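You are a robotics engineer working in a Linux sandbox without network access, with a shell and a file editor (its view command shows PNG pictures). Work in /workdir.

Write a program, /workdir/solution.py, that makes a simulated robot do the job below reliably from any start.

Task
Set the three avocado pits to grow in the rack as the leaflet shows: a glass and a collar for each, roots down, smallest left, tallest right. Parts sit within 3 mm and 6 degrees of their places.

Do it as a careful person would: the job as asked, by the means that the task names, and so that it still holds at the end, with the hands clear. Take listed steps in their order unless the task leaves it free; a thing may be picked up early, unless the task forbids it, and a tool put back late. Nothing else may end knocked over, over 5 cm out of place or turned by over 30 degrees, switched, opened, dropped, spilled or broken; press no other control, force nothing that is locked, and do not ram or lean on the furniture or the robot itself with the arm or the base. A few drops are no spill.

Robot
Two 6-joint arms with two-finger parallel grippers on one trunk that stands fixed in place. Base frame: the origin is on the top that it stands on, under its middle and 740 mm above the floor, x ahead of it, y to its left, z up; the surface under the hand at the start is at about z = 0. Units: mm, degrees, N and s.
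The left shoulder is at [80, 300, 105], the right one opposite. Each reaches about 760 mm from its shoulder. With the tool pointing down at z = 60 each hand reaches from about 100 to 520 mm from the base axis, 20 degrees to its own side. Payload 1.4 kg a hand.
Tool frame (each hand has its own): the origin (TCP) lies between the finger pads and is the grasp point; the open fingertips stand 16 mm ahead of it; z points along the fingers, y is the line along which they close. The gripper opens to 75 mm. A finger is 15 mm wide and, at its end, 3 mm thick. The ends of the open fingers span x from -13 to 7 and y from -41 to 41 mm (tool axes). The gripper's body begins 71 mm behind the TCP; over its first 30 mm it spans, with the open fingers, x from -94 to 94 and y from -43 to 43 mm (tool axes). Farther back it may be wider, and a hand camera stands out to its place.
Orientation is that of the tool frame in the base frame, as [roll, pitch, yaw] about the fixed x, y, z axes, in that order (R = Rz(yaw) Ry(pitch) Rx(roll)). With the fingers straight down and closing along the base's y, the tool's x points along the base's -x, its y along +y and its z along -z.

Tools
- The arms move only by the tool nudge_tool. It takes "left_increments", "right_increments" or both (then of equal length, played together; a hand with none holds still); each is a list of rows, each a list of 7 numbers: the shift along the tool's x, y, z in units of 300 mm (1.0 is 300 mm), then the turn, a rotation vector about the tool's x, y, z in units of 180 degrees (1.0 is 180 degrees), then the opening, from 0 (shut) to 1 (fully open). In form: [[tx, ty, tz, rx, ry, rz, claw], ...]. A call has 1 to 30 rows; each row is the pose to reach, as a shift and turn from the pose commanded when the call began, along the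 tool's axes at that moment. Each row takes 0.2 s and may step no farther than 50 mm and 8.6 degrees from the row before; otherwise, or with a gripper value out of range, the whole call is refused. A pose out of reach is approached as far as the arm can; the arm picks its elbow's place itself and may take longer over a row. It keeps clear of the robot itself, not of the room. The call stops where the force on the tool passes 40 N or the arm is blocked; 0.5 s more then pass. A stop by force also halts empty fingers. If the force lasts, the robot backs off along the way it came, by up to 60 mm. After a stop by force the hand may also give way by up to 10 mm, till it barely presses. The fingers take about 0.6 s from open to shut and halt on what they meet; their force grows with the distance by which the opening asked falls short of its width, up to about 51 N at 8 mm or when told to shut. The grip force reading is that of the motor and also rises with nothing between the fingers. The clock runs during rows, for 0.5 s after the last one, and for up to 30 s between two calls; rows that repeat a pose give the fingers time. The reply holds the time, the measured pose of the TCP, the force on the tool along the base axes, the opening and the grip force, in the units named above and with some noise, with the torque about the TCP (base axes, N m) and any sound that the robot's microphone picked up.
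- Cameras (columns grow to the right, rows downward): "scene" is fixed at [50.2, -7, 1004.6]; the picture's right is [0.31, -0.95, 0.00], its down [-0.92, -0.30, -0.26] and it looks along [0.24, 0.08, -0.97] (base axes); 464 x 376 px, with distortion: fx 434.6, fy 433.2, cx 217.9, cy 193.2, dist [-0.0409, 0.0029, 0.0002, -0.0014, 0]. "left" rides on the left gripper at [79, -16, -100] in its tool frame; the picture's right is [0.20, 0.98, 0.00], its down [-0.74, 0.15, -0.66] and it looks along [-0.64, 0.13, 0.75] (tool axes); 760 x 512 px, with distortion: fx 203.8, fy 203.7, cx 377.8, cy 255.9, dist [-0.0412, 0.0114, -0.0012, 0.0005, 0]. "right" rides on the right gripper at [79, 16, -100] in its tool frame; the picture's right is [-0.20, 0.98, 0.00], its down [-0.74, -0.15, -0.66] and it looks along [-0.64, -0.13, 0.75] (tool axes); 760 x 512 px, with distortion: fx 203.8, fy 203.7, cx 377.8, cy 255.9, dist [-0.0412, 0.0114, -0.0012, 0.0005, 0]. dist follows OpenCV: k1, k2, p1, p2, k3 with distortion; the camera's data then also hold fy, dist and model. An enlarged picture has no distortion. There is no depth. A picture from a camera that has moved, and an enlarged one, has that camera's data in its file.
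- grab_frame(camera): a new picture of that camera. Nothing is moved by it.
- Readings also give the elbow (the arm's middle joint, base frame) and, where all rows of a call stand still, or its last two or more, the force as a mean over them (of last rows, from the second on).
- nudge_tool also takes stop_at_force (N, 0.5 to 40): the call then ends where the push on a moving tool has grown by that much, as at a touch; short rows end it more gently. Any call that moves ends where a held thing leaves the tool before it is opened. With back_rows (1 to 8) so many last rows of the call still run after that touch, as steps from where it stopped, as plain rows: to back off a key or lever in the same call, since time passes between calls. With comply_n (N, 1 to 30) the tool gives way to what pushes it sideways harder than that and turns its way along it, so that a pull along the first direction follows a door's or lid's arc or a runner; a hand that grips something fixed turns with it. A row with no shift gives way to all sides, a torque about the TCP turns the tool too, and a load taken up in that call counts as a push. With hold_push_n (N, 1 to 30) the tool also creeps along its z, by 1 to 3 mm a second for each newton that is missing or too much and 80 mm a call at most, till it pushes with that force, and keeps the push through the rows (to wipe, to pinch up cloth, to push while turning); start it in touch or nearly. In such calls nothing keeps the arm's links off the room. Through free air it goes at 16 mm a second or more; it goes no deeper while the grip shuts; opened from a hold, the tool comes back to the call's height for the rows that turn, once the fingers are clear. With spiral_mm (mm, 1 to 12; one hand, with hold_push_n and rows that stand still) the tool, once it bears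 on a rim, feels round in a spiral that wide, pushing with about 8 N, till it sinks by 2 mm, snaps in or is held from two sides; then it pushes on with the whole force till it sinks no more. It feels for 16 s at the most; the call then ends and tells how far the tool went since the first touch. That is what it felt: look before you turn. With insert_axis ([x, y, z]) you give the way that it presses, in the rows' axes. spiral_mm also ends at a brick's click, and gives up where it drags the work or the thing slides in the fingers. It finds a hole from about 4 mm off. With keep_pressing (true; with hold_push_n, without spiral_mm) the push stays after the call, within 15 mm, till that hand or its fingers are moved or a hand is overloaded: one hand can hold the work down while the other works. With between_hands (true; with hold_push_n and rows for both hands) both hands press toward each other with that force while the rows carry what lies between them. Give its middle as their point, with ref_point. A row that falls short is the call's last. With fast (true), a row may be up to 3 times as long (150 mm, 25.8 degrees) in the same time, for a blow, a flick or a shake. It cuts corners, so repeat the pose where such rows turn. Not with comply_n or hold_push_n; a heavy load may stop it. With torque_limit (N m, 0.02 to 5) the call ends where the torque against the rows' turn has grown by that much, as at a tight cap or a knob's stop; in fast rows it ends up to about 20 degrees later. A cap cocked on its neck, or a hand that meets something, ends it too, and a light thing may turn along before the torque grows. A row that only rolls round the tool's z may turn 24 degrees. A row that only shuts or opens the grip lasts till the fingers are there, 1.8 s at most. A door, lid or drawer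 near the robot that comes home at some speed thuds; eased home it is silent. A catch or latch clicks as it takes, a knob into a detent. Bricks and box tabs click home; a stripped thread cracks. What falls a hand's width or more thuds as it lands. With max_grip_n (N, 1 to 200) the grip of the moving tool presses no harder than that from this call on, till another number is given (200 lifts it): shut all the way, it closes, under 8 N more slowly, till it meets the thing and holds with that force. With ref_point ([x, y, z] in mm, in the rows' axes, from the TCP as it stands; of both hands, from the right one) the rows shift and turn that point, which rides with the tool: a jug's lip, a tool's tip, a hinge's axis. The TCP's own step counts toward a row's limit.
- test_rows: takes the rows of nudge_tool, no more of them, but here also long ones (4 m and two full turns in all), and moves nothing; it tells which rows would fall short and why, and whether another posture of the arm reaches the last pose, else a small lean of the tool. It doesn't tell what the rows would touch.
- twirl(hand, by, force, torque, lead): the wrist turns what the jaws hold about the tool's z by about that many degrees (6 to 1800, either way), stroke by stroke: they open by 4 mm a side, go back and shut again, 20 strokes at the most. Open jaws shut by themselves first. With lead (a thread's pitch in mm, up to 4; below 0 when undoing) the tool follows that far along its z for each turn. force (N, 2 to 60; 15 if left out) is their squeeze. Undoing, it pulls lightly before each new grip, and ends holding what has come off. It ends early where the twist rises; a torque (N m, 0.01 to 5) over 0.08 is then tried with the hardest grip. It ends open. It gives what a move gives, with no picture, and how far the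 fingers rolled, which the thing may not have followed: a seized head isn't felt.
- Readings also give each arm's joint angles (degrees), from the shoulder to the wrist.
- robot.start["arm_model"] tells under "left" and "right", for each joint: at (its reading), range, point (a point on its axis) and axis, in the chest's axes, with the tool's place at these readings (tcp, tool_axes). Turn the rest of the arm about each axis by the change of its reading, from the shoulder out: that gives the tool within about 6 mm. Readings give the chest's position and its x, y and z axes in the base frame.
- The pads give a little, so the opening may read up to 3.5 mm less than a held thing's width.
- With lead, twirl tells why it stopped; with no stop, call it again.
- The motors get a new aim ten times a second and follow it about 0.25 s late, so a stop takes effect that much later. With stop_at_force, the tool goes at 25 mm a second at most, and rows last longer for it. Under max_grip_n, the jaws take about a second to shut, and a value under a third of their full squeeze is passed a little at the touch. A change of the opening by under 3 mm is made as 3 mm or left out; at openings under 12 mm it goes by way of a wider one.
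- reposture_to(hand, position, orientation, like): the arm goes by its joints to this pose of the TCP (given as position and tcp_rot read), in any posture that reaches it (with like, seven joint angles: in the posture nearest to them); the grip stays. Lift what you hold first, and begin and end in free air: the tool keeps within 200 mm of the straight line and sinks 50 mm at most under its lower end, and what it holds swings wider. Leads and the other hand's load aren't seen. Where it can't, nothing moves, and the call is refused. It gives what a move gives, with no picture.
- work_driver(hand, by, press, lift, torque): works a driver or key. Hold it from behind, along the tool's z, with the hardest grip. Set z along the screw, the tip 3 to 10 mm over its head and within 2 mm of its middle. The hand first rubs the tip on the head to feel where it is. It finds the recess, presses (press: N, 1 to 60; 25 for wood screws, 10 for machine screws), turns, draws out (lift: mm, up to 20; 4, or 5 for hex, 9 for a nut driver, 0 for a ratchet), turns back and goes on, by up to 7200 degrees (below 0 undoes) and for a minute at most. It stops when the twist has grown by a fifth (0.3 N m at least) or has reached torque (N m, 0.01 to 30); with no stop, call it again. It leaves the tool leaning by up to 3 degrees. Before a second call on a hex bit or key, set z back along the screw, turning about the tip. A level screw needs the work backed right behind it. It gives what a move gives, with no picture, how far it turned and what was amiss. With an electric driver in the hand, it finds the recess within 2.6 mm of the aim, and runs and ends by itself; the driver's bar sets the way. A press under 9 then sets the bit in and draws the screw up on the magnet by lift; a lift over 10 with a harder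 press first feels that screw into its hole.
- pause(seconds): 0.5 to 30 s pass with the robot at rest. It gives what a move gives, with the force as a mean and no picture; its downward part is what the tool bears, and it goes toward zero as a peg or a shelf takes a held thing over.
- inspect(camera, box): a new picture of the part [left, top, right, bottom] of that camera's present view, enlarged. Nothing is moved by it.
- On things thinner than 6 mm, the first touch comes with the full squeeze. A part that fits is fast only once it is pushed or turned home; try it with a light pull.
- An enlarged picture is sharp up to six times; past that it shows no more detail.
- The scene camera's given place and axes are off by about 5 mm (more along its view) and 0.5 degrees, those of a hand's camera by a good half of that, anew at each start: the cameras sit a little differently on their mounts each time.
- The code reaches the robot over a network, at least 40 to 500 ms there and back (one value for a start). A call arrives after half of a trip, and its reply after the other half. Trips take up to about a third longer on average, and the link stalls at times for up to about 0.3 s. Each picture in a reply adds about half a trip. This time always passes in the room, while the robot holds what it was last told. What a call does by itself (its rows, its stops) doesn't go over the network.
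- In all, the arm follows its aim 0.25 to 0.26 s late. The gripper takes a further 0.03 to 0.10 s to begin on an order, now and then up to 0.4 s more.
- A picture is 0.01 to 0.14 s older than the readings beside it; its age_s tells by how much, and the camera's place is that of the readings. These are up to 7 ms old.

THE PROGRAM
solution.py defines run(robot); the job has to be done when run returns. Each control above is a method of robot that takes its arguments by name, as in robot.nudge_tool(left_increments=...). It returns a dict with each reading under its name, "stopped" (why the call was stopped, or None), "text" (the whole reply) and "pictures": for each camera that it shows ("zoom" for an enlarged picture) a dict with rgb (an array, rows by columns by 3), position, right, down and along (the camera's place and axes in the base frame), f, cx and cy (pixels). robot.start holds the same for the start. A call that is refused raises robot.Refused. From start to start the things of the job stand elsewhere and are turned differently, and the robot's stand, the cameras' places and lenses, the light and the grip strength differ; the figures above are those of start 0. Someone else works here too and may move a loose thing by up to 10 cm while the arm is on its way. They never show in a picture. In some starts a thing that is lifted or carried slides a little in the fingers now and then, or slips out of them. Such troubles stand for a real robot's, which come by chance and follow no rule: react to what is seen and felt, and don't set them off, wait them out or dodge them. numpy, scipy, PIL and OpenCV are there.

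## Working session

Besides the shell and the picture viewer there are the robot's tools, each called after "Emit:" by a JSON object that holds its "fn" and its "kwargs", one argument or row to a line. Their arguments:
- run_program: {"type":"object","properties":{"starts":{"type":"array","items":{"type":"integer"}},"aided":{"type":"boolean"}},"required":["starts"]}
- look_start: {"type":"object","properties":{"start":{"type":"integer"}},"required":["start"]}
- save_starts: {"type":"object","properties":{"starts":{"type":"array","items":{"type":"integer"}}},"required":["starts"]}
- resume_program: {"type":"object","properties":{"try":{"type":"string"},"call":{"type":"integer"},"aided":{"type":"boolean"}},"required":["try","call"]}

Start 0 reads:
time_s: 0.0
left_position: [398.8, 297.7, 125.6]
left_tcp_rot: [-179.8, 0.3, -179.9]
left_contact_force: [-1.8, -0.3, -0.3]
left_ft_torque: [0.02, 0.01, 0.04]
left_finger_gap: 74.9
left_grip_force: 0.1
left_joint angles: [0.2, 24.7, 0.0, 74.2, 80.8, 89.8, 0.4]
left_elbow: [190.0, 299.1, 345.0]
right_position: [399.0, -298.0, 130.6]
right_tcp_rot: [179.8, 0.1, 179.8]
right_contact_force: [0.8, 0.2, -1.2]
right_ft_torque: [0.01, -0.01, 0.03]
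right_finger_gap: 74.9
right_grip_force: 0.0
right_joint angles: [0.2, 25.0, 0.0, 72.7, 82.2, 89.8, 0.4]
right_elbow: [191.0, -299.0, 344.0]
chest position: [-0.0, -0.1, 105.0]
chest axes: [[1.0, 0.0, 0.0], [0.0, 1.0, 0.0], [0.0, 0.0, 1.0]]
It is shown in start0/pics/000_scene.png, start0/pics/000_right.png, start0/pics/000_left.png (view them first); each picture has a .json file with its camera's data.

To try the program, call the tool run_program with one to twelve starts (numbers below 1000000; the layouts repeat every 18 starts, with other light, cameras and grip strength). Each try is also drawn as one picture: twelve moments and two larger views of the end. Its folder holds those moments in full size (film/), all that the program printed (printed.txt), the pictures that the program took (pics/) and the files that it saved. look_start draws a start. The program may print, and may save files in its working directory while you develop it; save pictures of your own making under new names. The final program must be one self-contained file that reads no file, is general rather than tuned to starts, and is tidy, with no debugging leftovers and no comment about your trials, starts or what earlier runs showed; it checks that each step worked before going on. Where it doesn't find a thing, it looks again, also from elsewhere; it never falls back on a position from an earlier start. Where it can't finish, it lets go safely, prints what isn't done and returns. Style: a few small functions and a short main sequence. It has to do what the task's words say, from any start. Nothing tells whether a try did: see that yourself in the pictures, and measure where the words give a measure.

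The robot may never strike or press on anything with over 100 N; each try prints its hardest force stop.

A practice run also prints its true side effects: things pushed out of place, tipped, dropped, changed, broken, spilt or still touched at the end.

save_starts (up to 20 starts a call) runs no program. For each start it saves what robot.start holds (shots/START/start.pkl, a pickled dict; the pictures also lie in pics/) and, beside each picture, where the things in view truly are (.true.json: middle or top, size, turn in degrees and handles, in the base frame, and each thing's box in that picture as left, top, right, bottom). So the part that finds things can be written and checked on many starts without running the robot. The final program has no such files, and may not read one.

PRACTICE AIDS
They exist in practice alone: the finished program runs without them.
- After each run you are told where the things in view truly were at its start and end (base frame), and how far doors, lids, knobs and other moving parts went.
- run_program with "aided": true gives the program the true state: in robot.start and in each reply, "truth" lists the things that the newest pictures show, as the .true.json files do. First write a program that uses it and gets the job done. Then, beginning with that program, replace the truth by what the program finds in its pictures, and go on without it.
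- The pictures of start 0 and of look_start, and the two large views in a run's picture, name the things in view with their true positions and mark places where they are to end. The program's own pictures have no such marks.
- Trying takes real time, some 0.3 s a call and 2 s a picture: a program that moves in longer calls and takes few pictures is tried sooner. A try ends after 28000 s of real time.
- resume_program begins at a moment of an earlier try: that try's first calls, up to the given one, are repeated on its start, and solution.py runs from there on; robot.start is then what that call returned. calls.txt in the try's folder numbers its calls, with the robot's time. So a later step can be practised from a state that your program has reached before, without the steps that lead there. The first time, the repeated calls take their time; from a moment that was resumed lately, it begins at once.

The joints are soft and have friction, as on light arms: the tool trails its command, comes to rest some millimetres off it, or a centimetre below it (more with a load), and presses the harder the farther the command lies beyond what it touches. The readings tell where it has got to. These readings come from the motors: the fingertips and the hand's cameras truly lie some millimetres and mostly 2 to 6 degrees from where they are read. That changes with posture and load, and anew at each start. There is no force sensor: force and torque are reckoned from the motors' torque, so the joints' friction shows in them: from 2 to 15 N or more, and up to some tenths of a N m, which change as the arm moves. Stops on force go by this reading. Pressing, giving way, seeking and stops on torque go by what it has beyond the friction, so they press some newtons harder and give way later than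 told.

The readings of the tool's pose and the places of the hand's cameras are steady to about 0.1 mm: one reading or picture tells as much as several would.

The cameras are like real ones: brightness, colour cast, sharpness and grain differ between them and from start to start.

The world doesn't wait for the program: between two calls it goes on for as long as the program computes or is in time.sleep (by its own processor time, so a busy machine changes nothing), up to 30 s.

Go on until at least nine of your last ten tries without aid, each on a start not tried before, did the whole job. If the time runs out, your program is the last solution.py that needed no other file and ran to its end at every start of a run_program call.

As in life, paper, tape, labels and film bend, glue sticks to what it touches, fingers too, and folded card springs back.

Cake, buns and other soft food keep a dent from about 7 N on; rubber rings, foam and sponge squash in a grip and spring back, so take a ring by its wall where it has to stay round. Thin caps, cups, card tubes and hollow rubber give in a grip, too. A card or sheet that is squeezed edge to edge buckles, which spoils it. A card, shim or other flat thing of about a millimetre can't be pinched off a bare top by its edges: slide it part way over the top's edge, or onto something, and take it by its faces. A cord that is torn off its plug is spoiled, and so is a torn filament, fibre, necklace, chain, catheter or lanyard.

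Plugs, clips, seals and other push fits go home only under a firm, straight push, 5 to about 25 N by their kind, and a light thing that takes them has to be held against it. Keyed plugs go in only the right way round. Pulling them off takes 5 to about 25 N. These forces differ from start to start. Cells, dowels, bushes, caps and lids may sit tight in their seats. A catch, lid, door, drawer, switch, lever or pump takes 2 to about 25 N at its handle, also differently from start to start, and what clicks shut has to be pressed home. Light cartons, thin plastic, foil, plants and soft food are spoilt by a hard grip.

```bash
cd /workdir; ls -laR . | head -50; cat start0/pics/*.json; nproc; free -g; python3 -c "import cv2,scipy,numpy;print(cv2.__version__,scipy.__version__,numpy.__version__)"; pip list 2>/dev/null
```

```text
.:
total 16
drwxr-xr-x  4 agent agent 4096 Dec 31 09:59 .
drwxr-xr-x 22 root  root  4096 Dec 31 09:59 ..
drwxr-xr-x  2 agent agent 4096 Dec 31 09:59 pics
drwxr-xr-x  3 agent agent 4096 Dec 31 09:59 start0

./pics:
total 8
drwxr-xr-x 2 agent agent 4096 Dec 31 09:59 .
drwxr-xr-x 4 agent agent 4096 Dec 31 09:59 ..

./start0:
total 12
drwxr-xr-x 3 agent agent 4096 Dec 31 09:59 .
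drwxr-xr-x 4 agent agent 4096 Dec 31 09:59 ..
drwxr-xr-x 2 agent agent 4096 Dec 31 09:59 pics

./start0/pics:
total 1264
drwxr-xr-x 2 agent agent   4096 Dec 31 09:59 .
drwxr-xr-x 3 agent agent   4096 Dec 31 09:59 ..
-rw-r--r-- 1 agent agent    274 Jan  1  1970 000_left.json
-rw-r--r-- 1 agent agent 468536 Jan  1  1970 000_left.png
-rw-r--r-- 1 agent agent    274 Jan  1  1970 000_right.json
-rw-r--r-- 1 agent agent 528685 Jan  1  1970 000_right.png
-rw-r--r-- 1 agent agent    272 Jan  1  1970 000_scene.json
-rw-r--r-- 1 agent agent 268412 Jan  1  1970 000_scene.png
{"position": [319.8, 280.7, 225.1], "right": [-0.206, 0.9785, -0.0053], "down": [0.7343, 0.1582, 0.6601], "along": [0.6468, 0.1321, -0.7511], "f": 203.8, "cx": 377.8, "cy": 255.9, "fy": 203.7, "dist": [-0.0412, 0.0114, -0.0012, 0.0005, 0], "model": "radial", "age_s": 0.139}{"position": [318.5, -282.4, 231.2], "right": [0.2051, 0.9787, 0.0032], "down": [0.7361, -0.1563, 0.6585], "along": [0.645, -0.1327, -0.7525], "f": 203.8, "cx": 377.8, "cy": 255.9, "fy": 203.7, "dist": [-0.0412, 0.0114, -0.0012, 0.0005, 0], "model": "radial", "age_s": 0.12}{"position": [50.2, -7.0, 1004.6], "right": [0.3059, -0.9521, 0.0], "down": [-0.9201, -0.2957, -0.257], "along": [0.2447, 0.0786, -0.9664], "f": 434.6, "cx": 217.9, "cy": 193.2, "fy": 433.2, "dist": [-0.0409, 0.0029, 0.0002, -0.0014, 0], "model": "radial", "age_s": 0.115}2
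               total        used        free      shared  buff/cache   available
Mem:               3           0           3           0           0           3
Swap:              0           0           0
4.12.0 1.16.1 2.3.5
```

View /workdir/start0/pics/000_scene.png

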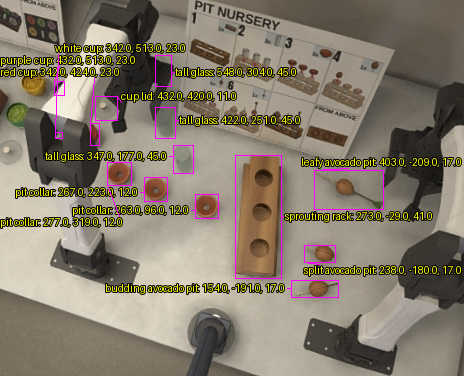

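View /workdir/start0/pics/000_right.png

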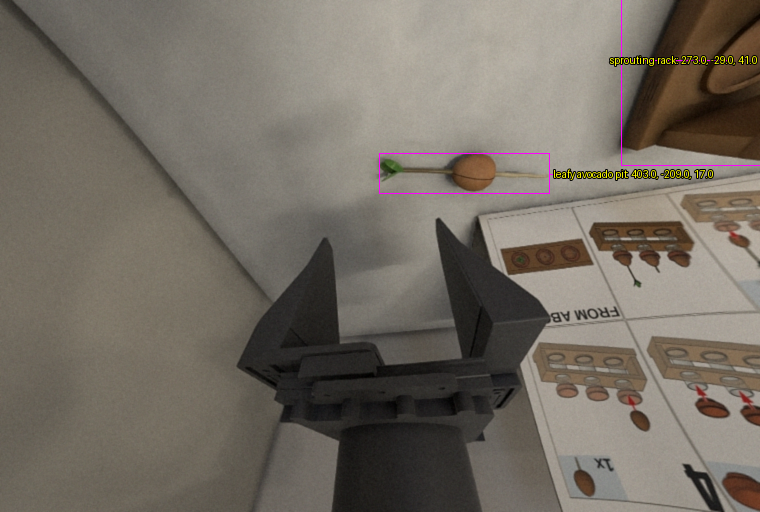

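View /workdir/start0/pics/000_left.png

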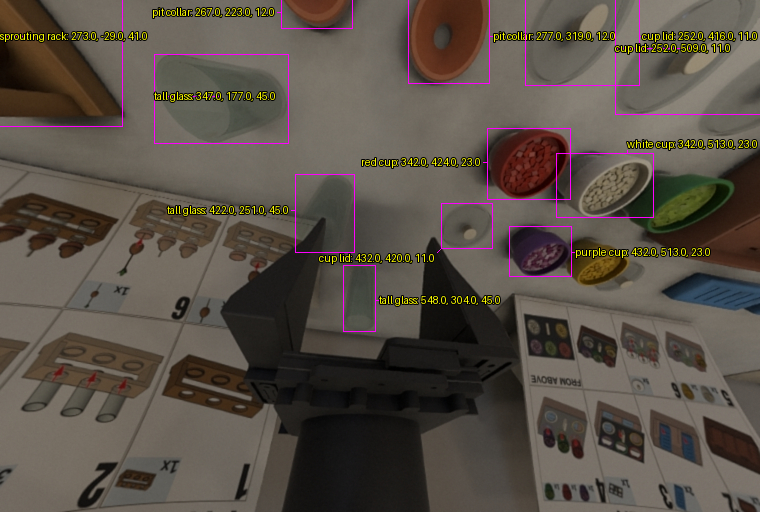

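Emit:
{"fn": "save_starts", "kwargs": {
  "starts": [0,1,2,3,4,5,6,7,8,9,10,11,12,13,14,15,16,17]
}}

```text
shots/0: start.pkl, pics/000_scene.true.json, pics/000_right.true.json, pics/000_left.true.json
shots/1: start.pkl, pics/000_scene.true.json, pics/000_right.true.json, pics/000_left.true.json
shots/2: start.pkl, pics/000_scene.true.json, pics/000_right.true.json, pics/000_left.true.json
shots/3: start.pkl, pics/000_scene.true.json, pics/000_right.true.json, pics/000_left.true.json
shots/4: start.pkl, pics/000_scene.true.json, pics/000_right.true.json, pics/000_left.true.json
shots/5: start.pkl, pics/000_scene.true.json, pics/000_right.true.json, pics/000_left.true.json
shots/6: start.pkl, pics/000_scene.true.json, pics/000_right.true.json, pics/000_left.true.json
shots/7: start.pkl, pics/000_scene.true.json, pics/000_right.true.json, pics/000_left.true.json
shots/8: start.pkl, pics/000_scene.true.json, pics/000_right.true.json, pics/000_left.true.json
shots/9: start.pkl, pics/000_scene.true.json, pics/000_right.true.json, pics/000_left.true.json
shots/10: start.pkl, pics/000_scene.true.json, pics/000_right.true.json, pics/000_left.true.json
shots/11: start.pkl, pics/000_scene.true.json, pics/000_right.true.json, pics/000_left.true.json
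shots/12: start.pkl, pics/000_scene.true.json, pics/000_right.true.json, pics/000_left.true.json
shots/13: start.pkl, pics/000_scene.true.json, pics/000_right.true.json, pics/000_left.true.json
shots/14: start.pkl, pics/000_scene.true.json, pics/000_right.true.json, pics/000_left.true.json
shots/15: start.pkl, pics/000_scene.true.json, pics/000_right.true.json, pics/000_left.true.json
shots/16: start.pkl, pics/000_scene.true.json, pics/000_right.true.json, pics/000_left.true.json
shots/17: start.pkl, pics/000_scene.true.json, pics/000_right.true.json, pics/000_left.true.json
```

Emit:
{"fn": "look_start", "kwargs": {
  "start": 1
}}

```text
time_s: 0.0
left_position: [399.5, 297.7, 116.3]
left_tcp_rot: [-179.8, 0.4, -179.9]
left_contact_force: [-0.5, 0.2, 0.2]
left_ft_torque: [0.03, -0.04, 0.01]
left_finger_gap: 74.9
left_grip_force: 0.1
left_joint angles: [0.2, 24.6, 0.0, 76.4, 78.6, 89.8, 0.3]
left_elbow: [190.1, 299.0, 344.9]
right_position: [398.3, -298.2, 130.7]
right_tcp_rot: [179.8, 0.0, 179.9]
right_contact_force: [-0.9, -0.6, -1.3]
right_ft_torque: [0.02, -0.01, 0.0]
right_finger_gap: 74.9
right_grip_force: 0.1
right_joint angles: [0.2, 25.0, 0.0, 72.7, 82.3, 89.8, 0.3]
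right_elbow: [191.0, -299.8, 344.0]
chest position: [0.1, 0.0, 105.1]
chest axes: [[1.0, 0.0, 0.0], [0.0, 1.0, 0.0], [0.0, 0.0, 1.0]]
pictures: runs/002_start1/pics/000_scene.png, runs/002_start1/pics/000_right.png, runs/002_start1/pics/000_left.png
```

```bash
cd /workdir; ls -R shots/0 runs; cat shots/0/pics/000_scene.true.json; echo; python3 -c "
import pickle
d=pickle.load(open('shots/0/start.pkl','rb'))
for k,v in d.items():
    if k=='pictures':
        for c,p in v.items(): print(c,{a:(b.shape if hasattr(b,'shape') and a=='rgb' else b) for a,b in p.items()})
    else: print(k,repr(v))
"
```

```text
runs:
002_start1

runs/002_start1:
pics

runs/002_start1/pics:
000_left.json
000_left.png
000_right.json
000_right.png
000_scene.json
000_scene.png

shots/0:
pics
start.pkl

shots/0/pics:
000_left.json
000_left.png
000_left.true.json
000_right.json
000_right.png
000_right.true.json
000_scene.json
000_scene.png
000_scene.true.json
{"time_s": 0.0, "things": [{"name": "sprouting rack", "centre": [273.0, -29.0, 41.0], "size": [260.0, 90.0, 82.0], "yaw": 13.0, "tilt": 0, "foot_top_z": [0.0, 82.0], "box": [235, 155, 281, 278]}, {"name": "tall glass", "centre": [347.0, 177.0, 45.0], "size": [40.0, 40.0, 90.0], "yaw": 158.0, "tilt": 0, "foot_top_z": [0.0, 90.0], "box": [173, 145, 193, 173]}, {"name": "pit collar", "centre": [263.0, 96.0, 12.0], "size": [54.0, 54.0, 24.0], "yaw": -77.0, "tilt": 0, "foot_top_z": [0.0, 24.0], "box": [195, 194, 218, 218]}, {"name": "tall glass", "centre": [548.0, 304.0, 45.0], "size": [40.0, 40.0, 90.0], "yaw": -79.0, "tilt": 0, "foot_top_z": [0.0, 90.0], "box": [155, 55, 171, 86]}, {"name": "pit collar", "centre": [267.0, 223.0, 12.0], "size": [54.0, 54.0, 24.0], "yaw": -121.0, "tilt": 0, "foot_top_z": [0.0, 24.0], "box": [144, 177, 167, 201]},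 {"name": "tall glass", "centre": [422.0, 251.0, 45.0], "size": [40.0, 40.0, 90.0], "yaw": 50.0, "tilt": 0, "foot_top_z": [0.0, 90.0], "box": [155, 107, 175, 138]}, {"name": "pit collar", "centre": [277.0, 319.0, 12.0], "size": [54.0, 54.0, 24.0], "yaw": -72.0, "tilt": 0, "foot_top_z": [0.0, 24.0], "box": [107, 162, 131, 185]}, {"name": "split avocado pit", "centre": [238.0, -180.0, 17.0], "size": [35.0, 36.0, 70.0], "yaw": 18.0, "tilt": 90, "foot_top_z": [0.0, 35.0], "box": [304, 245, 335, 262]}, {"name": "budding avocado pit", "centre": [154.0, -191.0, 17.0], "size": [35.0, 36.0, 108.0], "yaw": 49.0, "tilt": 90, "foot_top_z": [0.0, 35.0], "box": [291, 280, 338, 297]}, {"name": "leafy avocado pit", "centre": [403.0, -209.0, 17.0], "size": [35.0, 36.0, 179.0], "yaw": 35.0, "tilt": 90, "foot_top_z": [0.0, 35.0], "box": [314, 170, 383, 209]}, {"name": "red cup", "centre": [342.0, 424.0, 23.0], "size": [57.0, 57.0, 46.0], "yaw": -90.0, "tilt": 0, "foot_top_z": [0.0, 46.0], "box": [90, 123, 99, 145]}, {"name": "cup lid", "centre": [432.0, 420.0, 11.0], "size": [64.0, 64.0, 21.0], "yaw": -90.0, "tilt": 0, "foot_top_z": [0.0, 21.0], "box": [95, 96, 117, 120]}, {"name": "cup lid", "centre": [252.0, 416.0, 11.0], "size": [64.0, 64.0, 21.0], "yaw": -90.0, "tilt": 0, "foot_top_z": [0.0, 21.0]}, {"name": "purple cup", "centre": [432.0, 513.0, 23.0], "size": [57.0, 57.0, 46.0], "yaw": -90.0, "tilt": 0, "foot_top_z": [0.0, 46.0], "box": [54, 81, 64, 95]}, {"name": "white cup", "centre": [342.0, 513.0, 23.0], "size": [57.0, 57.0, 46.0], "yaw": -90.0, "tilt": 0, "foot_top_z": [0.0, 46.0], "box": [55, 132, 62, 138]}, {"name": "cup lid", "centre": [252.0, 509.0, 11.0], "size": [64.0, 64.0, 21.0], "yaw": -90.0, "tilt": 0, "foot_top_z": [0.0, 21.0]}]}
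stopped None
text 'time_s: 0.0\nleft_position: [398.8, 297.7, 125.6]\nleft_tcp_rot: [-179.8, 0.3, -179.9]\nleft_contact_force: [-1.8, -0.3, -0.3]\nleft_ft_torque: [0.02, 0.01, 0.04]\nleft_finger_gap: 74.9\nleft_grip_force: 0.1\nleft_joint angles: [0.2, 24.7, 0.0, 74.2, 80.8, 89.8, 0.4]\nleft_elbow: [190.0, 299.1, 345.0]\nright_position: [399.0, -298.0, 130.6]\nright_tcp_rot: [179.8, 0.1, 179.8]\nright_contact_force: [0.8, 0.2, -1.2]\nright_ft_torque: [0.01, -0.01, 0.03]\nright_finger_gap: 74.9\nright_grip_force: 0.0\nright_joint angles: [0.2, 25.0, 0.0, 72.7, 82.2, 89.8, 0.4]\nright_elbow: [191.0, -299.0, 344.0]\nchest position: [-0.0, -0.1, 105.0]\nchest axes: [[1.0, 0.0, 0.0], [0.0, 1.0, 0.0], [0.0, 0.0, 1.0]]'
time_s 0.0
left_position [398.8, 297.7, 125.6]
left_tcp_rot [-179.8, 0.3, -179.9]
left_contact_force [-1.8, -0.3, -0.3]
left_ft_torque [0.02, 0.01, 0.04]
left_finger_gap 74.9
left_grip_force 0.1
left_joint angles [0.2, 24.7, 0.0, 74.2, 80.8, 89.8, 0.4]
left_elbow [190.0, 299.1, 345.0]
right_position [399.0, -298.0, 130.6]
right_tcp_rot [179.8, 0.1, 179.8]
right_contact_force [0.8, 0.2, -1.2]
right_ft_torque [0.01, -0.01, 0.03]
right_finger_gap 74.9
right_grip_force 0.0
right_joint angles [0.2, 25.0, 0.0, 72.7, 82.2, 89.8, 0.4]
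right_elbow [191.0, -299.0, 344.0]
chest position [-0.0, -0.1, 105.0]
chest axes [[1.0, 0.0, 0.0], [0.0, 1.0, 0.0], [0.0, 0.0, 1.0]]
scene {'position': array([  50.2,   -7. , 1004.6]), 'right': array([ 0.3059, -0.9521,  0.    ]), 'down': array([-0.9201, -0.2957, -0.257 ]), 'along': array([ 0.2447,  0.0786, -0.9664]), 'f': 434.6, 'cx': 217.9, 'cy': 193.2, 'fy': 433.2, 'dist': array([-0.0409,  0.0029,  0.0002, -0.0014,  0.    ]), 'model': 'radial', 'age_s': 0.115, 'rgb': (376, 464, 3)}
right {'position': array([ 318.5, -282.4,  231.2]), 'right': array([0.2051, 0.9787, 0.0032]), 'down': array([ 0.7361, -0.1563,  0.6585]), 'along': array([ 0.645 , -0.1327, -0.7525]), 'f': 203.8, 'cx': 377.8, 'cy': 255.9, 'fy': 203.7, 'dist': array([-0.0412,  0.0114, -0.0012,  0.0005,  0.    ]), 'model': 'radial', 'age_s': 0.12, 'rgb': (512, 760, 3)}
left {'position': array([319.8, 280.7, 225.1]), 'right': array([-0.206 ,  0.9785, -0.0053]), 'down': array([0.7343, 0.1582, 0.6601]), 'along': array([ 0.6468,  0.1321, -0.7511]), 'f': 203.8, 'cx': 377.8, 'cy': 255.9, 'fy': 203.7, 'dist': array([-0.0412,  0.0114, -0.0012,  0.0005,  0.    ]), 'model': 'radial', 'age_s': 0.139, 'rgb': (512, 760, 3)}
arm_model {'left': {'at': [0.24, 24.71, 0.0, 74.22, 80.79, 89.79, 0.37], 'range': [[-148.0, 173.0], [-88.0, 118.0], [0.0, 0.0], [2.0, 175.0], [-88.0, 88.0], [2.0, 178.0], [-118.0, 118.0]], 'point': [[60.0, 300.0, -40.9], [80.0, 299.9, 0.0], [80.0, 299.9, 0.0], [190.4, 299.4, 239.9], [441.7, 298.4, 261.1], [481.6, 298.2, 187.3], [442.2, 298.3, 151.8]], 'axis': [[0.0, 0.0, -1.0], [0.0042, 1.0, 0.0], [0.0, 0.0, 0.0], [0.0042, 1.0, 0.0], [0.0042, 1.0, 0.0], [1.0, -0.0042, 0.0049], [-0.0049, 0.0037, 1.0]], 'slides': [False, False, False, False, False, False, False], 'tcp': [398.9, 297.7, 20.6], 'tool_axes': [[-1.0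, -0.0023, -0.0049], [-0.0023, 1.0, -0.0037], [0.0049, -0.0037, -1.0]]}, 'right': {'at': [0.22, 24.95, 0.0, 72.71, 82.19, 89.83, 0.41], 'range': [[-148.0, 173.0], [-88.0, 118.0], [0.0, 0.0], [2.0, 175.0], [-88.0, 88.0], [2.0, 178.0], [-118.0, 118.0]], 'point': [[60.0, -300.0, -40.9], [80.0, -299.9, 0.0], [80.0, -299.9, 0.0], [191.4, -299.5, 239.4], [442.2, -298.5, 266.2], [481.9, -298.3, 192.3], [442.5, -298.4, 156.9]], 'axis': [[0.0, 0.0, 1.0], [-0.0039, 1.0, 0.0], [0.0, 0.0, 0.0], [-0.0039, 1.0, 0.0], [-0.0039, 1.0, 0.0], [-1.0, -0.0039, -0.0026], [0.0026, 0.003, -1.0]], 'slides': [False, False, False, False, False, False, False], 'tcp': [398.8, -297.9, 25.8], 'tool_axes': [[-1.0, 0.0032, -0.0026], [0.0032, 1.0, 0.003], [0.0026, 0.003, -1.0]]}}
```

View /workdir/runs/002_start1/pics/000_scene.png

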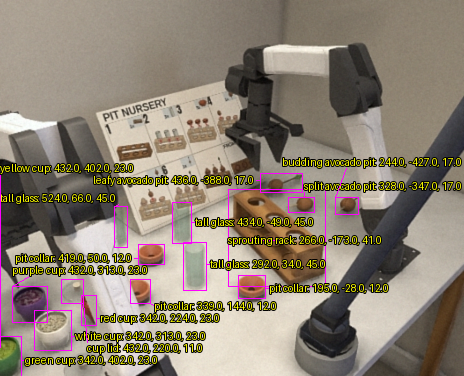

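```bash
cd /workdir; mkdir -p dev view; cat > dev/overview.py <<'E'
import pickle,json,numpy as np,cv2
ims=[]
for s in range(18):
    d=pickle.load(open(f'shots/{s}/start.pkl','rb'))
    p=d['pictures']['scene']
    print(s,'scene',p['position'],p['along'],p['f'],p['rgb'].shape,p.get('dist'),'| hand',d['pictures']['left']['f'],d['pictures']['left']['rgb'].shape,d['pictures']['left'].get('model'),d['pictures']['left'].get('dist'))
    print('   L',d['left_position'],d['left_tcp_rot'],'R',d['right_position'],'chest',d['chest position'],d['pictures']['left']['position'],d['pictures']['left']['along'])
    T={}
    for c in ['scene','left','right']:
        for t in json.load(open(f'shots/{s}/pics/000_{c}.true.json'))['things']:
            T[(t['name'],tuple(t['centre']))]=t
    oth=[]
    for k,t in sorted(T.items()):
        if any(w in t['name'] for w in ['pit','glass','rack']):
            print('     ',t['name'],t['centre'],t['size'],t['yaw'],t['tilt'])
        else: oth.append(t['name'])
    print('      others',sorted(set(oth)))
    im=cv2.resize(p['rgb'],(618,500),interpolation=cv2.INTER_CUBIC)
    cv2.putText(im,str(s),(5,25),0,1,(255,255,0),2)
    ims.append(im)
for k in range(3):
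    g=np.vstack([np.hstack(ims[k*6+i*3:k*6+i*3+3]) for i in range(2)])
    cv2.imwrite(f'view/ov{k}.png',g[...,::-1])
E
python3 dev/overview.py
```

```text
0 scene [  50.2   -7.  1004.6] [ 0.2447  0.0786 -0.9664] 434.6 (376, 464, 3) [-0.0409  0.0029  0.0002 -0.0014  0.    ] | hand 203.8 (512, 760, 3) radial [-0.0412  0.0114 -0.0012  0.0005  0.    ]
   L [398.8, 297.7, 125.6] [-179.8, 0.3, -179.9] R [399.0, -298.0, 130.6] chest [-0.0, -0.1, 105.0] [319.8 280.7 225.1] [ 0.6468  0.1321 -0.7511]
      budding avocado pit [154.0, -191.0, 17.0] [35.0, 36.0, 108.0] 49.0 90
      leafy avocado pit [403.0, -209.0, 17.0] [35.0, 36.0, 179.0] 35.0 90
      pit collar [263.0, 96.0, 12.0] [54.0, 54.0, 24.0] -77.0 0
      pit collar [267.0, 223.0, 12.0] [54.0, 54.0, 24.0] -121.0 0
      pit collar [277.0, 319.0, 12.0] [54.0, 54.0, 24.0] -72.0 0
      split avocado pit [238.0, -180.0, 17.0] [35.0, 36.0, 70.0] 18.0 90
      sprouting rack [273.0, -29.0, 41.0] [260.0, 90.0, 82.0] 13.0 0
      tall glass [347.0, 177.0, 45.0] [40.0, 40.0, 90.0] 158.0 0
      tall glass [422.0, 251.0, 45.0] [40.0, 40.0, 90.0] 50.0 0
      tall glass [548.0, 304.0, 45.0] [40.0, 40.0, 90.0] -79.0 0
      others ['cup lid', 'purple cup', 'red cup', 'white cup']
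1 scene [-291.2  511.5  629.5] [ 0.6404 -0.5959 -0.4845] 479.6 (376, 464, 3) [-0.0409  0.0029  0.0002 -0.0014  0.    ] | hand 203.8 (512, 760, 3) radial [-0.0412  0.0114 -0.0012  0.0005  0.    ]
   L [399.5, 297.7, 116.3] [-179.8, 0.4, -179.9] R [398.3, -298.2, 130.7] chest [0.1, 0.0, 105.1] [319.3 281.6 215.7] [ 0.6463  0.1323 -0.7515]
      budding avocado pit [244.0, -427.0, 17.0] [35.0, 36.0, 108.0] 21.0 90
      leafy avocado pit [436.0, -388.0, 17.0] [35.0, 36.0, 179.0] 41.0 90
      pit collar [195.0, -28.0, 12.0] [54.0, 54.0, 24.0] -8.0 0
      pit collar [339.0, 144.0, 12.0] [54.0, 54.0, 24.0] -95.0 0
      pit collar [419.0, 50.0, 12.0] [54.0, 54.0, 24.0] 16.0 0
      split avocado pit [328.0, -347.0, 17.0] [35.0, 36.0, 70.0] -13.0 90
      sprouting rack [266.0, -173.0, 41.0] [260.0, 90.0, 82.0] 164.0 0
      tall glass [292.0, 34.0, 45.0] [40.0, 40.0, 90.0] -26.0 0
      tall glass [434.0, -49.0, 45.0] [40.0, 40.0, 90.0] 59.0 0
      tall glass [524.0, 66.0, 45.0] [40.0, 40.0, 90.0] -102.0 0
      others ['cup lid', 'green cup', 'purple cup', 'red cup', 'white cup', 'yellow cup']
2 scene [  18.7 -146.3 1079.8] [ 0.22    0.2317 -0.9476] 458.7 (376, 464, 3) [-0.0409  0.0029  0.0002 -0.0014  0.    ] | hand 203.8 (512, 760, 3) radial [-0.0412  0.0114 -0.0012  0.0005  0.    ]
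   L [397.8, 297.7, 137.7] [-179.8, 0.0, -179.9] R [398.3, -298.1, 130.7] chest [0.1, 0.0, 104.8] [319.8 281.2 237.3] [ 0.6424  0.1328 -0.7548]
      budding avocado pit [153.0, -185.0, 17.0] [35.0, 36.0, 108.0] 47.0 90
      leafy avocado pit [449.0, -238.0, 17.0] [35.0, 36.0, 179.0] 29.0 90
      pit collar [173.0, 91.0, 12.0] [54.0, 54.0, 24.0] 27.0 0
      pit collar [227.0, 316.0, 12.0] [54.0, 54.0, 24.0] 156.0 0
      pit collar [321.0, 303.0, 12.0] [54.0, 54.0, 24.0] 80.0 0
      pit nursery leaflet [591.0, 89.0, 133.0] [420.0, 193.0, 265.0] -92.0 0
      split avocado pit [280.0, -197.0, 17.0] [35.0, 36.0, 70.0] 36.0 90
      sprouting rack [372.0, 8.0, 41.0] [260.0, 90.0, 82.0] 94.0 0
      tall glass [280.0, 220.0, 45.0] [40.0, 40.0, 90.0] -12.0 0
      tall glass [374.0, 227.0, 45.0] [40.0, 40.0, 90.0] 119.0 0
      tall glass [397.0, 302.0, 45.0] [40.0, 40.0, 90.0] -77.0 0
      others ['cup lid', 'purple cup', 'red cup', 'white cup']
3 scene [-80.3 430.  939. ] [ 0.3085 -0.4397 -0.8435] 490.9 (376, 464, 3) [-0.0409  0.0029  0.0002 -0.0014  0.    ] | hand 203.8 (512, 760, 3) radial [-0.0412  0.0114 -0.0012  0.0005  0.    ]
   L [398.9, 297.8, 129.0] [-179.8, 0.1, -179.9] R [398.7, -297.9, 130.8] chest [0.0, -0.0, 105.0] [320.5 281.7 228.6] [ 0.6444  0.1326 -0.7531]
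      budding avocado pit [255.0, -323.0, 17.0] [35.0, 36.0, 108.0] 49.0 90
      leafy avocado pit [455.0, -327.0, 17.0] [35.0, 36.0, 179.0] 50.0 90
      pit collar [123.0, 45.0, 12.0] [54.0, 54.0, 24.0] -176.0 0
      pit collar [131.0, 157.0, 12.0] [54.0, 54.0, 24.0] -80.0 0
      pit collar [456.0, 161.0, 12.0] [54.0, 54.0, 24.0] -150.0 0
      split avocado pit [360.0, -332.0, 17.0] [35.0, 36.0, 70.0] -2.0 90
      sprouting rack [281.0, -113.0, 41.0] [260.0, 90.0, 82.0] -149.0 0
      tall glass [313.0, 103.0, 45.0] [40.0, 40.0, 90.0] 25.0 0
      tall glass [381.0, 34.0, 45.0] [40.0, 40.0, 90.0] 8.0 0
      tall glass [445.0, 63.0, 45.0] [40.0, 40.0, 90.0] -103.0 0
      others ['cup lid', 'purple cup', 'red cup', 'white cup', 'yellow cup']
4 scene [-272.4  960.9 1415.3] [ 0.3167 -0.5781 -0.752 ] 510.3 (376, 464, 3) [-0.0409  0.0029  0.0002 -0.0014  0.    ] | hand 203.8 (512, 760, 3) radial [-0.0412  0.0114 -0.0012  0.0005  0.    ]
   L [399.2, 297.6, 120.1] [-179.8, 0.3, -179.9] R [397.8, -297.7, 130.6] chest [-0.1, -0.1, 105.3] [320.9 281.9 219.3] [ 0.6472  0.13   -0.7512]
      budding avocado pit [252.0, -279.0, 17.0] [35.0, 36.0, 108.0] 29.0 90
      leafy avocado pit [419.0, -338.0, 17.0] [35.0, 36.0, 179.0] 63.0 90
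      pit collar [144.0, 157.0, 12.0] [54.0, 54.0, 24.0] 160.0 0
      pit collar [236.0, 210.0, 12.0] [54.0, 54.0, 24.0] 50.0 0
      pit collar [244.0, 81.0, 12.0] [54.0, 54.0, 24.0] -127.0 0
      split avocado pit [472.0, -175.0, 17.0] [35.0, 36.0, 70.0] 37.0 90
      sprouting rack [306.0, -38.0, 41.0] [260.0, 90.0, 82.0] -3.0 0
      tall glass [350.0, 98.0, 45.0] [40.0, 40.0, 90.0] -37.0 0
      tall glass [438.0, 241.0, 45.0] [40.0, 40.0, 90.0] -17.0 0
      tall glass [455.0, 86.0, 45.0] [40.0, 40.0, 90.0] -85.0 0
      others ['cup lid', 'purple cup', 'red cup', 'white cup']
5 scene [-353.1  476.7  647.7] [ 0.6751 -0.5332 -0.5099] 487.6 (376, 464, 3) [-0.0409  0.0029  0.0002 -0.0014  0.    ] | hand 203.8 (512, 760, 3) radial [-0.0412  0.0114 -0.0012  0.0005  0.    ]
   L [399.6, 297.6, 114.6] [-179.8, 0.4, -179.9] R [398.1, -298.4, 130.9] chest [-0.2, 0.1, 104.8] [320.7 281.9 213.8] [ 0.6482  0.1312 -0.7501]
      budding avocado pit [208.0, -387.0, 17.0] [35.0, 36.0, 108.0] 0.0 90
      leafy avocado pit [430.0, -456.0, 17.0] [35.0, 36.0, 179.0] 29.0 90
      pit collar [209.0, 138.0, 12.0] [54.0, 54.0, 24.0] 8.0 0
      pit collar [221.0, -5.0, 12.0] [54.0, 54.0, 24.0] -83.0 0
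      pit collar [315.0, 128.0, 12.0] [54.0, 54.0, 24.0] 166.0 0
      split avocado pit [297.0, -369.0, 17.0] [35.0, 36.0, 70.0] 9.0 90
      sprouting rack [307.0, -237.0, 41.0] [260.0, 90.0, 82.0] -168.0 0
      tall glass [314.0, -51.0, 45.0] [40.0, 40.0, 90.0] -118.0 0
      tall glass [404.0, 48.0, 45.0] [40.0, 40.0, 90.0] -123.0 0
      tall glass [491.0, 144.0, 45.0] [40.0, 40.0, 90.0] 121.0 0
      others ['cup lid', 'green cup', 'purple cup', 'red cup', 'white cup', 'yellow cup']
6 scene [ -19.7 -129.1 1009.1] [ 0.3492  0.1632 -0.9227] 510.3 (376, 464, 3) [-0.0409  0.0029  0.0002 -0.0014  0.    ] | hand 203.8 (512, 760, 3) radial [-0.0412  0.0114 -0.0012  0.0005  0.    ]
   L [398.3, 298.1, 129.1] [-179.9, 0.1, -179.9] R [397.2, -297.9, 129.7] chest [0.1, -0.0, 105.0] [319.9 282.5 228.6] [ 0.6435  0.133  -0.7538]
      budding avocado pit [184.0, -212.0, 17.0] [35.0, 36.0, 108.0] 22.0 90
      leafy avocado pit [452.0, -225.0, 17.0] [35.0, 36.0, 179.0] 53.0 90
      pit collar [224.0, 155.0, 12.0] [54.0, 54.0, 24.0] -42.0 0
      pit collar [323.0, 181.0, 12.0] [54.0, 54.0, 24.0] -100.0 0
      pit collar [420.0, 246.0, 12.0] [54.0, 54.0, 24.0] -37.0 0
      split avocado pit [275.0, -231.0, 17.0] [35.0, 36.0, 70.0] 16.0 90
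      sprouting rack [370.0, -61.0, 41.0] [260.0, 90.0, 82.0] 174.0 0
      tall glass [333.0, 102.0, 45.0] [40.0, 40.0, 90.0] 161.0 0
      tall glass [457.0, 151.0, 45.0] [40.0, 40.0, 90.0] -132.0 0
      tall glass [496.0, 293.0, 45.0] [40.0, 40.0, 90.0] 92.0 0
      others ['cup lid', 'purple cup', 'red cup', 'white cup']
7 scene [  49.4 -103.4 1135.9] [ 0.1908  0.0193 -0.9814] 390.1 (376, 464, 3) [-0.0409  0.0029  0.0002 -0.0014  0.    ] | hand 203.8 (512, 760, 3) radial [-0.0412  0.0114 -0.0012  0.0005  0.    ]
   L [399.3, 297.8, 123.2] [-179.8, 0.2, -179.9] R [397.8, -297.8, 130.7] chest [0.1, 0.0, 105.0] [319.3 282.3 222.7] [ 0.6444  0.1321 -0.7532]
      budding avocado pit [169.0, -455.0, 17.0] [35.0, 36.0, 108.0] 45.0 90
      leafy avocado pit [396.0, -522.0, 17.0] [35.0, 36.0, 179.0] 47.0 90
      pit collar [165.0, -136.0, 12.0] [54.0, 54.0, 24.0] -85.0 0
      pit collar [189.0, 20.0, 12.0] [54.0, 54.0, 24.0] 118.0 0
      pit collar [265.0, -82.0, 12.0] [54.0, 54.0, 24.0] -86.0 0
      split avocado pit [336.0, -503.0, 17.0] [35.0, 36.0, 70.0] 5.0 90
      sprouting rack [312.0, -279.0, 41.0] [260.0, 90.0, 82.0] -107.0 0
      tall glass [417.0, -67.0, 45.0] [40.0, 40.0, 90.0] -79.0 0
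      tall glass [421.0, 15.0, 45.0] [40.0, 40.0, 90.0] -72.0 0
      tall glass [534.0, -53.0, 45.0] [40.0, 40.0, 90.0] -26.0 0
      others ['cup lid', 'green cup', 'purple cup', 'white cup', 'yellow cup']
8 scene [-231.4  -54.9 1334.1] [ 0.4011  0.0688 -0.9135] 510.3 (376, 464, 3) [-0.0409  0.0029  0.0002 -0.0014  0.    ] | hand 203.8 (512, 760, 3) radial [-0.0412  0.0114 -0.0012  0.0005  0.    ]
   L [399.1, 297.4, 120.1] [-179.8, 0.2, -179.9] R [397.3, -298.1, 131.4] chest [0.1, 0.2, 105.0] [320.3 280.5 219.9] [ 0.6461  0.1313 -0.7519]
      budding avocado pit [205.0, -235.0, 17.0] [35.0, 36.0, 108.0] -13.0 90
      leafy avocado pit [419.0, -255.0, 17.0] [35.0, 36.0, 179.0] 28.0 90
      pit collar [232.0, 311.0, 12.0] [54.0, 54.0, 24.0] -43.0 0
      pit collar [250.0, 130.0, 12.0] [54.0, 54.0, 24.0] -41.0 0
      pit collar [329.0, 270.0, 12.0] [54.0, 54.0, 24.0] 108.0 0
      split avocado pit [299.0, -233.0, 17.0] [35.0, 36.0, 70.0] 40.0 90
      sprouting rack [262.0, 7.0, 41.0] [260.0, 90.0, 82.0] -177.0 0
      tall glass [351.0, 167.0, 45.0] [40.0, 40.0, 90.0] 83.0 0
      tall glass [447.0, 207.0, 45.0] [40.0, 40.0, 90.0] 89.0 0
      tall glass [448.0, 289.0, 45.0] [40.0, 40.0, 90.0] 46.0 0
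      others ['cup lid', 'purple cup', 'red cup', 'white cup']
9 scene [-332.7  884.  1515. ] [ 0.3373 -0.492  -0.8026] 510.3 (376, 464, 3) [-0.0409  0.0029  0.0002 -0.0014  0.    ] | hand 203.8 (512, 760, 3) radial [-0.0412  0.0114 -0.0012  0.0005  0.    ]
   L [398.7, 297.8, 121.4] [-179.8, 0.3, -179.9] R [399.4, -297.6, 130.5] chest [0.0, 0.1, 105.0] [319.4 281.1 221. ] [ 0.6461  0.1304 -0.7519]
      budding avocado pit [267.0, -197.0, 17.0] [35.0, 36.0, 108.0] 2.0 90
      leafy avocado pit [470.0, -242.0, 17.0] [35.0, 36.0, 179.0] 64.0 90
      pit collar [116.0, 136.0, 12.0] [54.0, 54.0, 24.0] 66.0 0
      pit collar [228.0, 297.0, 12.0] [54.0, 54.0, 24.0] -95.0 0
      pit collar [314.0, 246.0, 12.0] [54.0, 54.0, 24.0] -57.0 0
      split avocado pit [354.0, -187.0, 17.0] [35.0, 36.0, 70.0] 12.0 90
      sprouting rack [326.0, 14.0, 41.0] [260.0, 90.0, 82.0] -80.0 0
      tall glass [397.0, 231.0, 45.0] [40.0, 40.0, 90.0] -87.0 0
      tall glass [476.0, 245.0, 45.0] [40.0, 40.0, 90.0] 86.0 0
      tall glass [481.0, 94.0, 45.0] [40.0, 40.0, 90.0] 119.0 0
      others ['cup lid', 'purple cup', 'red cup', 'white cup']
10 scene [ 100.8   -8.6 1055.8] [ 0.1853  0.1381 -0.9729] 403.8 (376, 464, 3) [-0.0409  0.0029  0.0002 -0.0014  0.    ] | hand 203.8 (512, 760, 3) radial [-0.0412  0.0114 -0.0012  0.0005  0.    ]
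   L [399.1, 297.8, 123.0] [-179.8, 0.2, -179.9] R [398.6, -297.7, 130.6] chest [0.1, -0.1, 105.0] [320.  280.9 222.7] [ 0.6461  0.1338 -0.7514]
      budding avocado pit [131.0, -87.0, 17.0] [35.0, 36.0, 108.0] -5.0 90
      leafy avocado pit [423.0, -112.0, 17.0] [35.0, 36.0, 179.0] 56.0 90
      pit collar [208.0, 331.0, 12.0] [54.0, 54.0, 24.0] 93.0 0
      pit collar [232.0, 244.0, 12.0] [54.0, 54.0, 24.0] -132.0 0
      pit collar [317.0, 263.0, 12.0] [54.0, 54.0, 24.0] -91.0 0
      split avocado pit [214.0, -225.0, 17.0] [35.0, 36.0, 70.0] 8.0 90
      sprouting rack [289.0, 98.0, 41.0] [260.0, 90.0, 82.0] -169.0 0
      tall glass [390.0, 235.0, 45.0] [40.0, 40.0, 90.0] -58.0 0
      tall glass [472.0, 215.0, 45.0] [40.0, 40.0, 90.0] 90.0 0
      tall glass [473.0, 149.0, 45.0] [40.0, 40.0, 90.0] -152.0 0
      others ['cup lid', 'purple cup', 'red cup', 'white cup']
11 scene [-141.1 -334.9  875.7] [ 0.3881  0.4642 -0.7962] 431.0 (376, 464, 3) [-0.0409  0.0029  0.0002 -0.0014  0.    ] | hand 203.8 (512, 760, 3) radial [-0.0412  0.0114 -0.0012  0.0005  0.    ]
   L [398.7, 297.5, 128.5] [-179.8, 0.2, -179.9] R [398.9, -297.6, 130.8] chest [0.2, 0.1, 104.9] [320.1 282.1 228.2] [ 0.6441  0.1321 -0.7534]
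      budding avocado pit [148.0, -199.0, 17.0] [35.0, 36.0, 108.0] 43.0 90
      leafy avocado pit [449.0, -109.0, 17.0] [35.0, 36.0, 179.0] 39.0 90
      pit collar [153.0, 226.0, 12.0] [54.0, 54.0, 24.0] 162.0 0
      pit collar [219.0, 324.0, 12.0] [54.0, 54.0, 24.0] 175.0 0
      pit collar [386.0, 308.0, 12.0] [54.0, 54.0, 24.0] -15.0 0
      split avocado pit [261.0, -241.0, 17.0] [35.0, 36.0, 70.0] 14.0 90
      sprouting rack [257.0, 57.0, 41.0] [260.0, 90.0, 82.0] -159.0 0
      tall glass [303.0, 250.0, 45.0] [40.0, 40.0, 90.0] -152.0 0
      tall glass [400.0, 194.0, 45.0] [40.0, 40.0, 90.0] -89.0 0
      tall glass [493.0, 296.0, 45.0] [40.0, 40.0, 90.0] 125.0 0
      others ['cup lid', 'purple cup', 'red cup', 'white cup']
12 scene [-232.6 -121.7 1359.7] [ 0.3551  0.1449 -0.9235] 510.3 (376, 464, 3) [-0.0409  0.0029  0.0002 -0.0014  0.    ] | hand 203.8 (512, 760, 3) radial [-0.0412  0.0114 -0.0012  0.0005  0.    ]
   L [398.9, 297.8, 123.4] [-179.9, 0.2, -179.9] R [399.4, -298.0, 130.6] chest [-0.2, 0.1, 105.1] [319.7 280.9 222.9] [ 0.6464  0.1317 -0.7516]
      budding avocado pit [172.0, -146.0, 17.0] [35.0, 36.0, 108.0] 22.0 90
      leafy avocado pit [423.0, -241.0, 17.0] [35.0, 36.0, 179.0] 51.0 90
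      pit collar [127.0, 140.0, 12.0] [54.0, 54.0, 24.0] -133.0 0
      pit collar [221.0, 184.0, 12.0] [54.0, 54.0, 24.0] -17.0 0
      pit collar [314.0, 331.0, 12.0] [54.0, 54.0, 24.0] -112.0 0
      split avocado pit [342.0, -154.0, 17.0] [35.0, 36.0, 70.0] 49.0 90
      sprouting rack [328.0, 22.0, 41.0] [260.0, 90.0, 82.0] 163.0 0
      tall glass [366.0, 198.0, 45.0] [40.0, 40.0, 90.0] 25.0 0
      tall glass [437.0, 231.0, 45.0] [40.0, 40.0, 90.0] 46.0 0
      tall glass [493.0, 338.0, 45.0] [40.0, 40.0, 90.0] -104.0 0
      others ['cup lid', 'purple cup', 'red cup', 'white cup']
13 scene [-202.7 -394.5  835.3] [ 0.4273  0.4989 -0.754 ] 444.8 (376, 464, 3) [-0.0409  0.0029  0.0002 -0.0014  0.    ] | hand 203.8 (512, 760, 3) radial [-0.0412  0.0114 -0.0012  0.0005  0.    ]
   L [398.3, 297.9, 134.3] [-179.8, 0.0, -179.9] R [398.0, -298.1, 130.9] chest [0.1, 0.1, 105.0] [319.6 282.5 234. ] [ 0.6426  0.1317 -0.7548]
      budding avocado pit [231.0, -217.0, 17.0] [35.0, 36.0, 108.0] 39.0 90
      leafy avocado pit [439.0, -182.0, 17.0] [35.0, 36.0, 179.0] 61.0 90
      pit collar [135.0, 193.0, 12.0] [54.0, 54.0, 24.0] -102.0 0
      pit collar [259.0, 189.0, 12.0] [54.0, 54.0, 24.0] -94.0 0
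      pit collar [261.0, 266.0, 12.0] [54.0, 54.0, 24.0] -168.0 0
      split avocado pit [337.0, -226.0, 17.0] [35.0, 36.0, 70.0] 28.0 90
      sprouting rack [381.0, -18.0, 41.0] [260.0, 90.0, 82.0] -1.0 0
      tall glass [202.0, 36.0, 45.0] [40.0, 40.0, 90.0] 81.0 0
      tall glass [301.0, 107.0, 45.0] [40.0, 40.0, 90.0] 134.0 0
      tall glass [433.0, 150.0, 45.0] [40.0, 40.0, 90.0] 102.0 0
      others ['cup lid', 'purple cup', 'red cup', 'white cup']
14 scene [-279.3  801.9 1037.2] [ 0.3864 -0.5994 -0.701 ] 510.3 (376, 464, 3) [-0.0409  0.0029  0.0002 -0.0014  0.    ] | hand 203.8 (512, 760, 3) radial [-0.0412  0.0114 -0.0012  0.0005  0.    ]
   L [397.7, 297.5, 131.4] [-179.8, 0.0, -179.9] R [398.2, -298.3, 130.8] chest [0.1, 0.2, 105.1] [319.2 282.  231.2] [ 0.6423  0.1321 -0.755 ]
      budding avocado pit [129.0, -152.0, 17.0] [35.0, 36.0, 108.0] -3.0 90
      leafy avocado pit [418.0, -188.0, 17.0] [35.0, 36.0, 179.0] 39.0 90
      pit collar [98.0, 117.0, 12.0] [54.0, 54.0, 24.0] 80.0 0
      pit collar [247.0, 261.0, 12.0] [54.0, 54.0, 24.0] -115.0 0
      pit collar [362.0, 309.0, 12.0] [54.0, 54.0, 24.0] -89.0 0
      split avocado pit [289.0, -218.0, 17.0] [35.0, 36.0, 70.0] 48.0 90
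      sprouting rack [289.0, 7.0, 41.0] [260.0, 90.0, 82.0] -78.0 0
      tall glass [346.0, 203.0, 45.0] [40.0, 40.0, 90.0] -74.0 0
      tall glass [435.0, 110.0, 45.0] [40.0, 40.0, 90.0] -166.0 0
      tall glass [444.0, 255.0, 45.0] [40.0, 40.0, 90.0] -83.0 0
      others ['cup lid', 'purple cup', 'red cup', 'white cup']
15 scene [-179.1 -507.3  807. ] [ 0.4446  0.5    -0.7432] 432.7 (376, 464, 3) [-0.0409  0.0029  0.0002 -0.0014  0.    ] | hand 203.8 (512, 760, 3) radial [-0.0412  0.0114 -0.0012  0.0005  0.    ]
   L [400.0, 297.6, 109.6] [-179.7, 0.5, -179.8] R [397.2, -298.2, 131.3] chest [-0.0, 0.3, 105.0] [319.8 282.1 209.1] [ 0.6484  0.1315 -0.7499]
      budding avocado pit [231.0, -348.0, 17.0] [35.0, 36.0, 108.0] 49.0 90
      leafy avocado pit [454.0, -269.0, 17.0] [35.0, 36.0, 179.0] 37.0 90
      pit collar [213.0, 161.0, 12.0] [54.0, 54.0, 24.0] -116.0 0
      pit collar [220.0, 56.0, 12.0] [54.0, 54.0, 24.0] 7.0 0
      pit collar [298.0, 222.0, 12.0] [54.0, 54.0, 24.0] 12.0 0
      split avocado pit [366.0, -255.0, 17.0] [35.0, 36.0, 70.0] 27.0 90
      sprouting rack [321.0, -70.0, 41.0] [260.0, 90.0, 82.0] 6.0 0
      tall glass [330.0, 120.0, 45.0] [40.0, 40.0, 90.0] 52.0 0
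      tall glass [371.0, 191.0, 45.0] [40.0, 40.0, 90.0] -81.0 0
      tall glass [456.0, 148.0, 45.0] [40.0, 40.0, 90.0] 133.0 0
      others ['cup lid', 'purple cup', 'red cup', 'white cup']
16 scene [-100.8 -392.   905.1] [ 0.3888  0.4591 -0.7988] 414.9 (376, 464, 3) [-0.0409  0.0029  0.0002 -0.0014  0.    ] | hand 203.8 (512, 760, 3) radial [-0.0412  0.0114 -0.0012  0.0005  0.    ]
   L [398.4, 297.4, 136.8] [-179.7, 0.1, -179.9] R [396.9, -297.8, 131.2] chest [0.1, -0.1, 104.9] [319.7 282.3 236.8] [ 0.6432  0.1323 -0.7542]
      budding avocado pit [119.0, -107.0, 17.0] [35.0, 36.0, 108.0] 49.0 90
      leafy avocado pit [456.0, -261.0, 17.0] [35.0, 36.0, 179.0] 50.0 90
      pit collar [243.0, 331.0, 12.0] [54.0, 54.0, 24.0] -140.0 0
      pit collar [259.0, 182.0, 12.0] [54.0, 54.0, 24.0] -97.0 0
      pit collar [338.0, 316.0, 12.0] [54.0, 54.0, 24.0] -132.0 0
      split avocado pit [335.0, -223.0, 17.0] [35.0, 36.0, 70.0] 52.0 90
      sprouting rack [363.0, -4.0, 41.0] [260.0, 90.0, 82.0] 20.0 0
      tall glass [330.0, 236.0, 45.0] [40.0, 40.0, 90.0] -100.0 0
      tall glass [389.0, 223.0, 45.0] [40.0, 40.0, 90.0] -92.0 0
      tall glass [486.0, 330.0, 45.0] [40.0, 40.0, 90.0] 112.0 0
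      others ['cup lid', 'purple cup', 'red cup', 'white cup']
17 scene [-178.5  392.6  866.4] [ 0.4174 -0.4379 -0.7963] 506.4 (376, 464, 3) [-0.0409  0.0029  0.0002 -0.0014  0.    ] | hand 203.8 (512, 760, 3) radial [-0.0412  0.0114 -0.0012  0.0005  0.    ]
   L [399.9, 297.7, 115.0] [-179.8, 0.5, -179.9] R [399.2, -298.0, 130.9] chest [-0.0, -0.0, 105.0] [319.3 281.5 213.6] [ 0.6482  0.1313 -0.7501]
      budding avocado pit [158.0, -217.0, 17.0] [35.0, 36.0, 108.0] -8.0 90
      leafy avocado pit [357.0, -270.0, 17.0] [35.0, 36.0, 179.0] 41.0 90
      pit collar [140.0, 36.0, 12.0] [54.0, 54.0, 24.0] -158.0 0
      pit collar [163.0, 178.0, 12.0] [54.0, 54.0, 24.0] -65.0 0
      pit collar [298.0, 286.0, 12.0] [54.0, 54.0, 24.0] -102.0 0
      split avocado pit [249.0, -216.0, 17.0] [35.0, 36.0, 70.0] -8.0 90
      sprouting rack [287.0, -28.0, 41.0] [260.0, 90.0, 82.0] -86.0 0
      tall glass [327.0, 206.0, 45.0] [40.0, 40.0, 90.0] 164.0 0
      tall glass [398.0, 63.0, 45.0] [40.0, 40.0, 90.0] -11.0 0
      tall glass [418.0, 251.0, 45.0] [40.0, 40.0, 90.0] -157.0 0
      others ['cup lid', 'purple cup', 'red cup', 'white cup', 'yellow cup']
```

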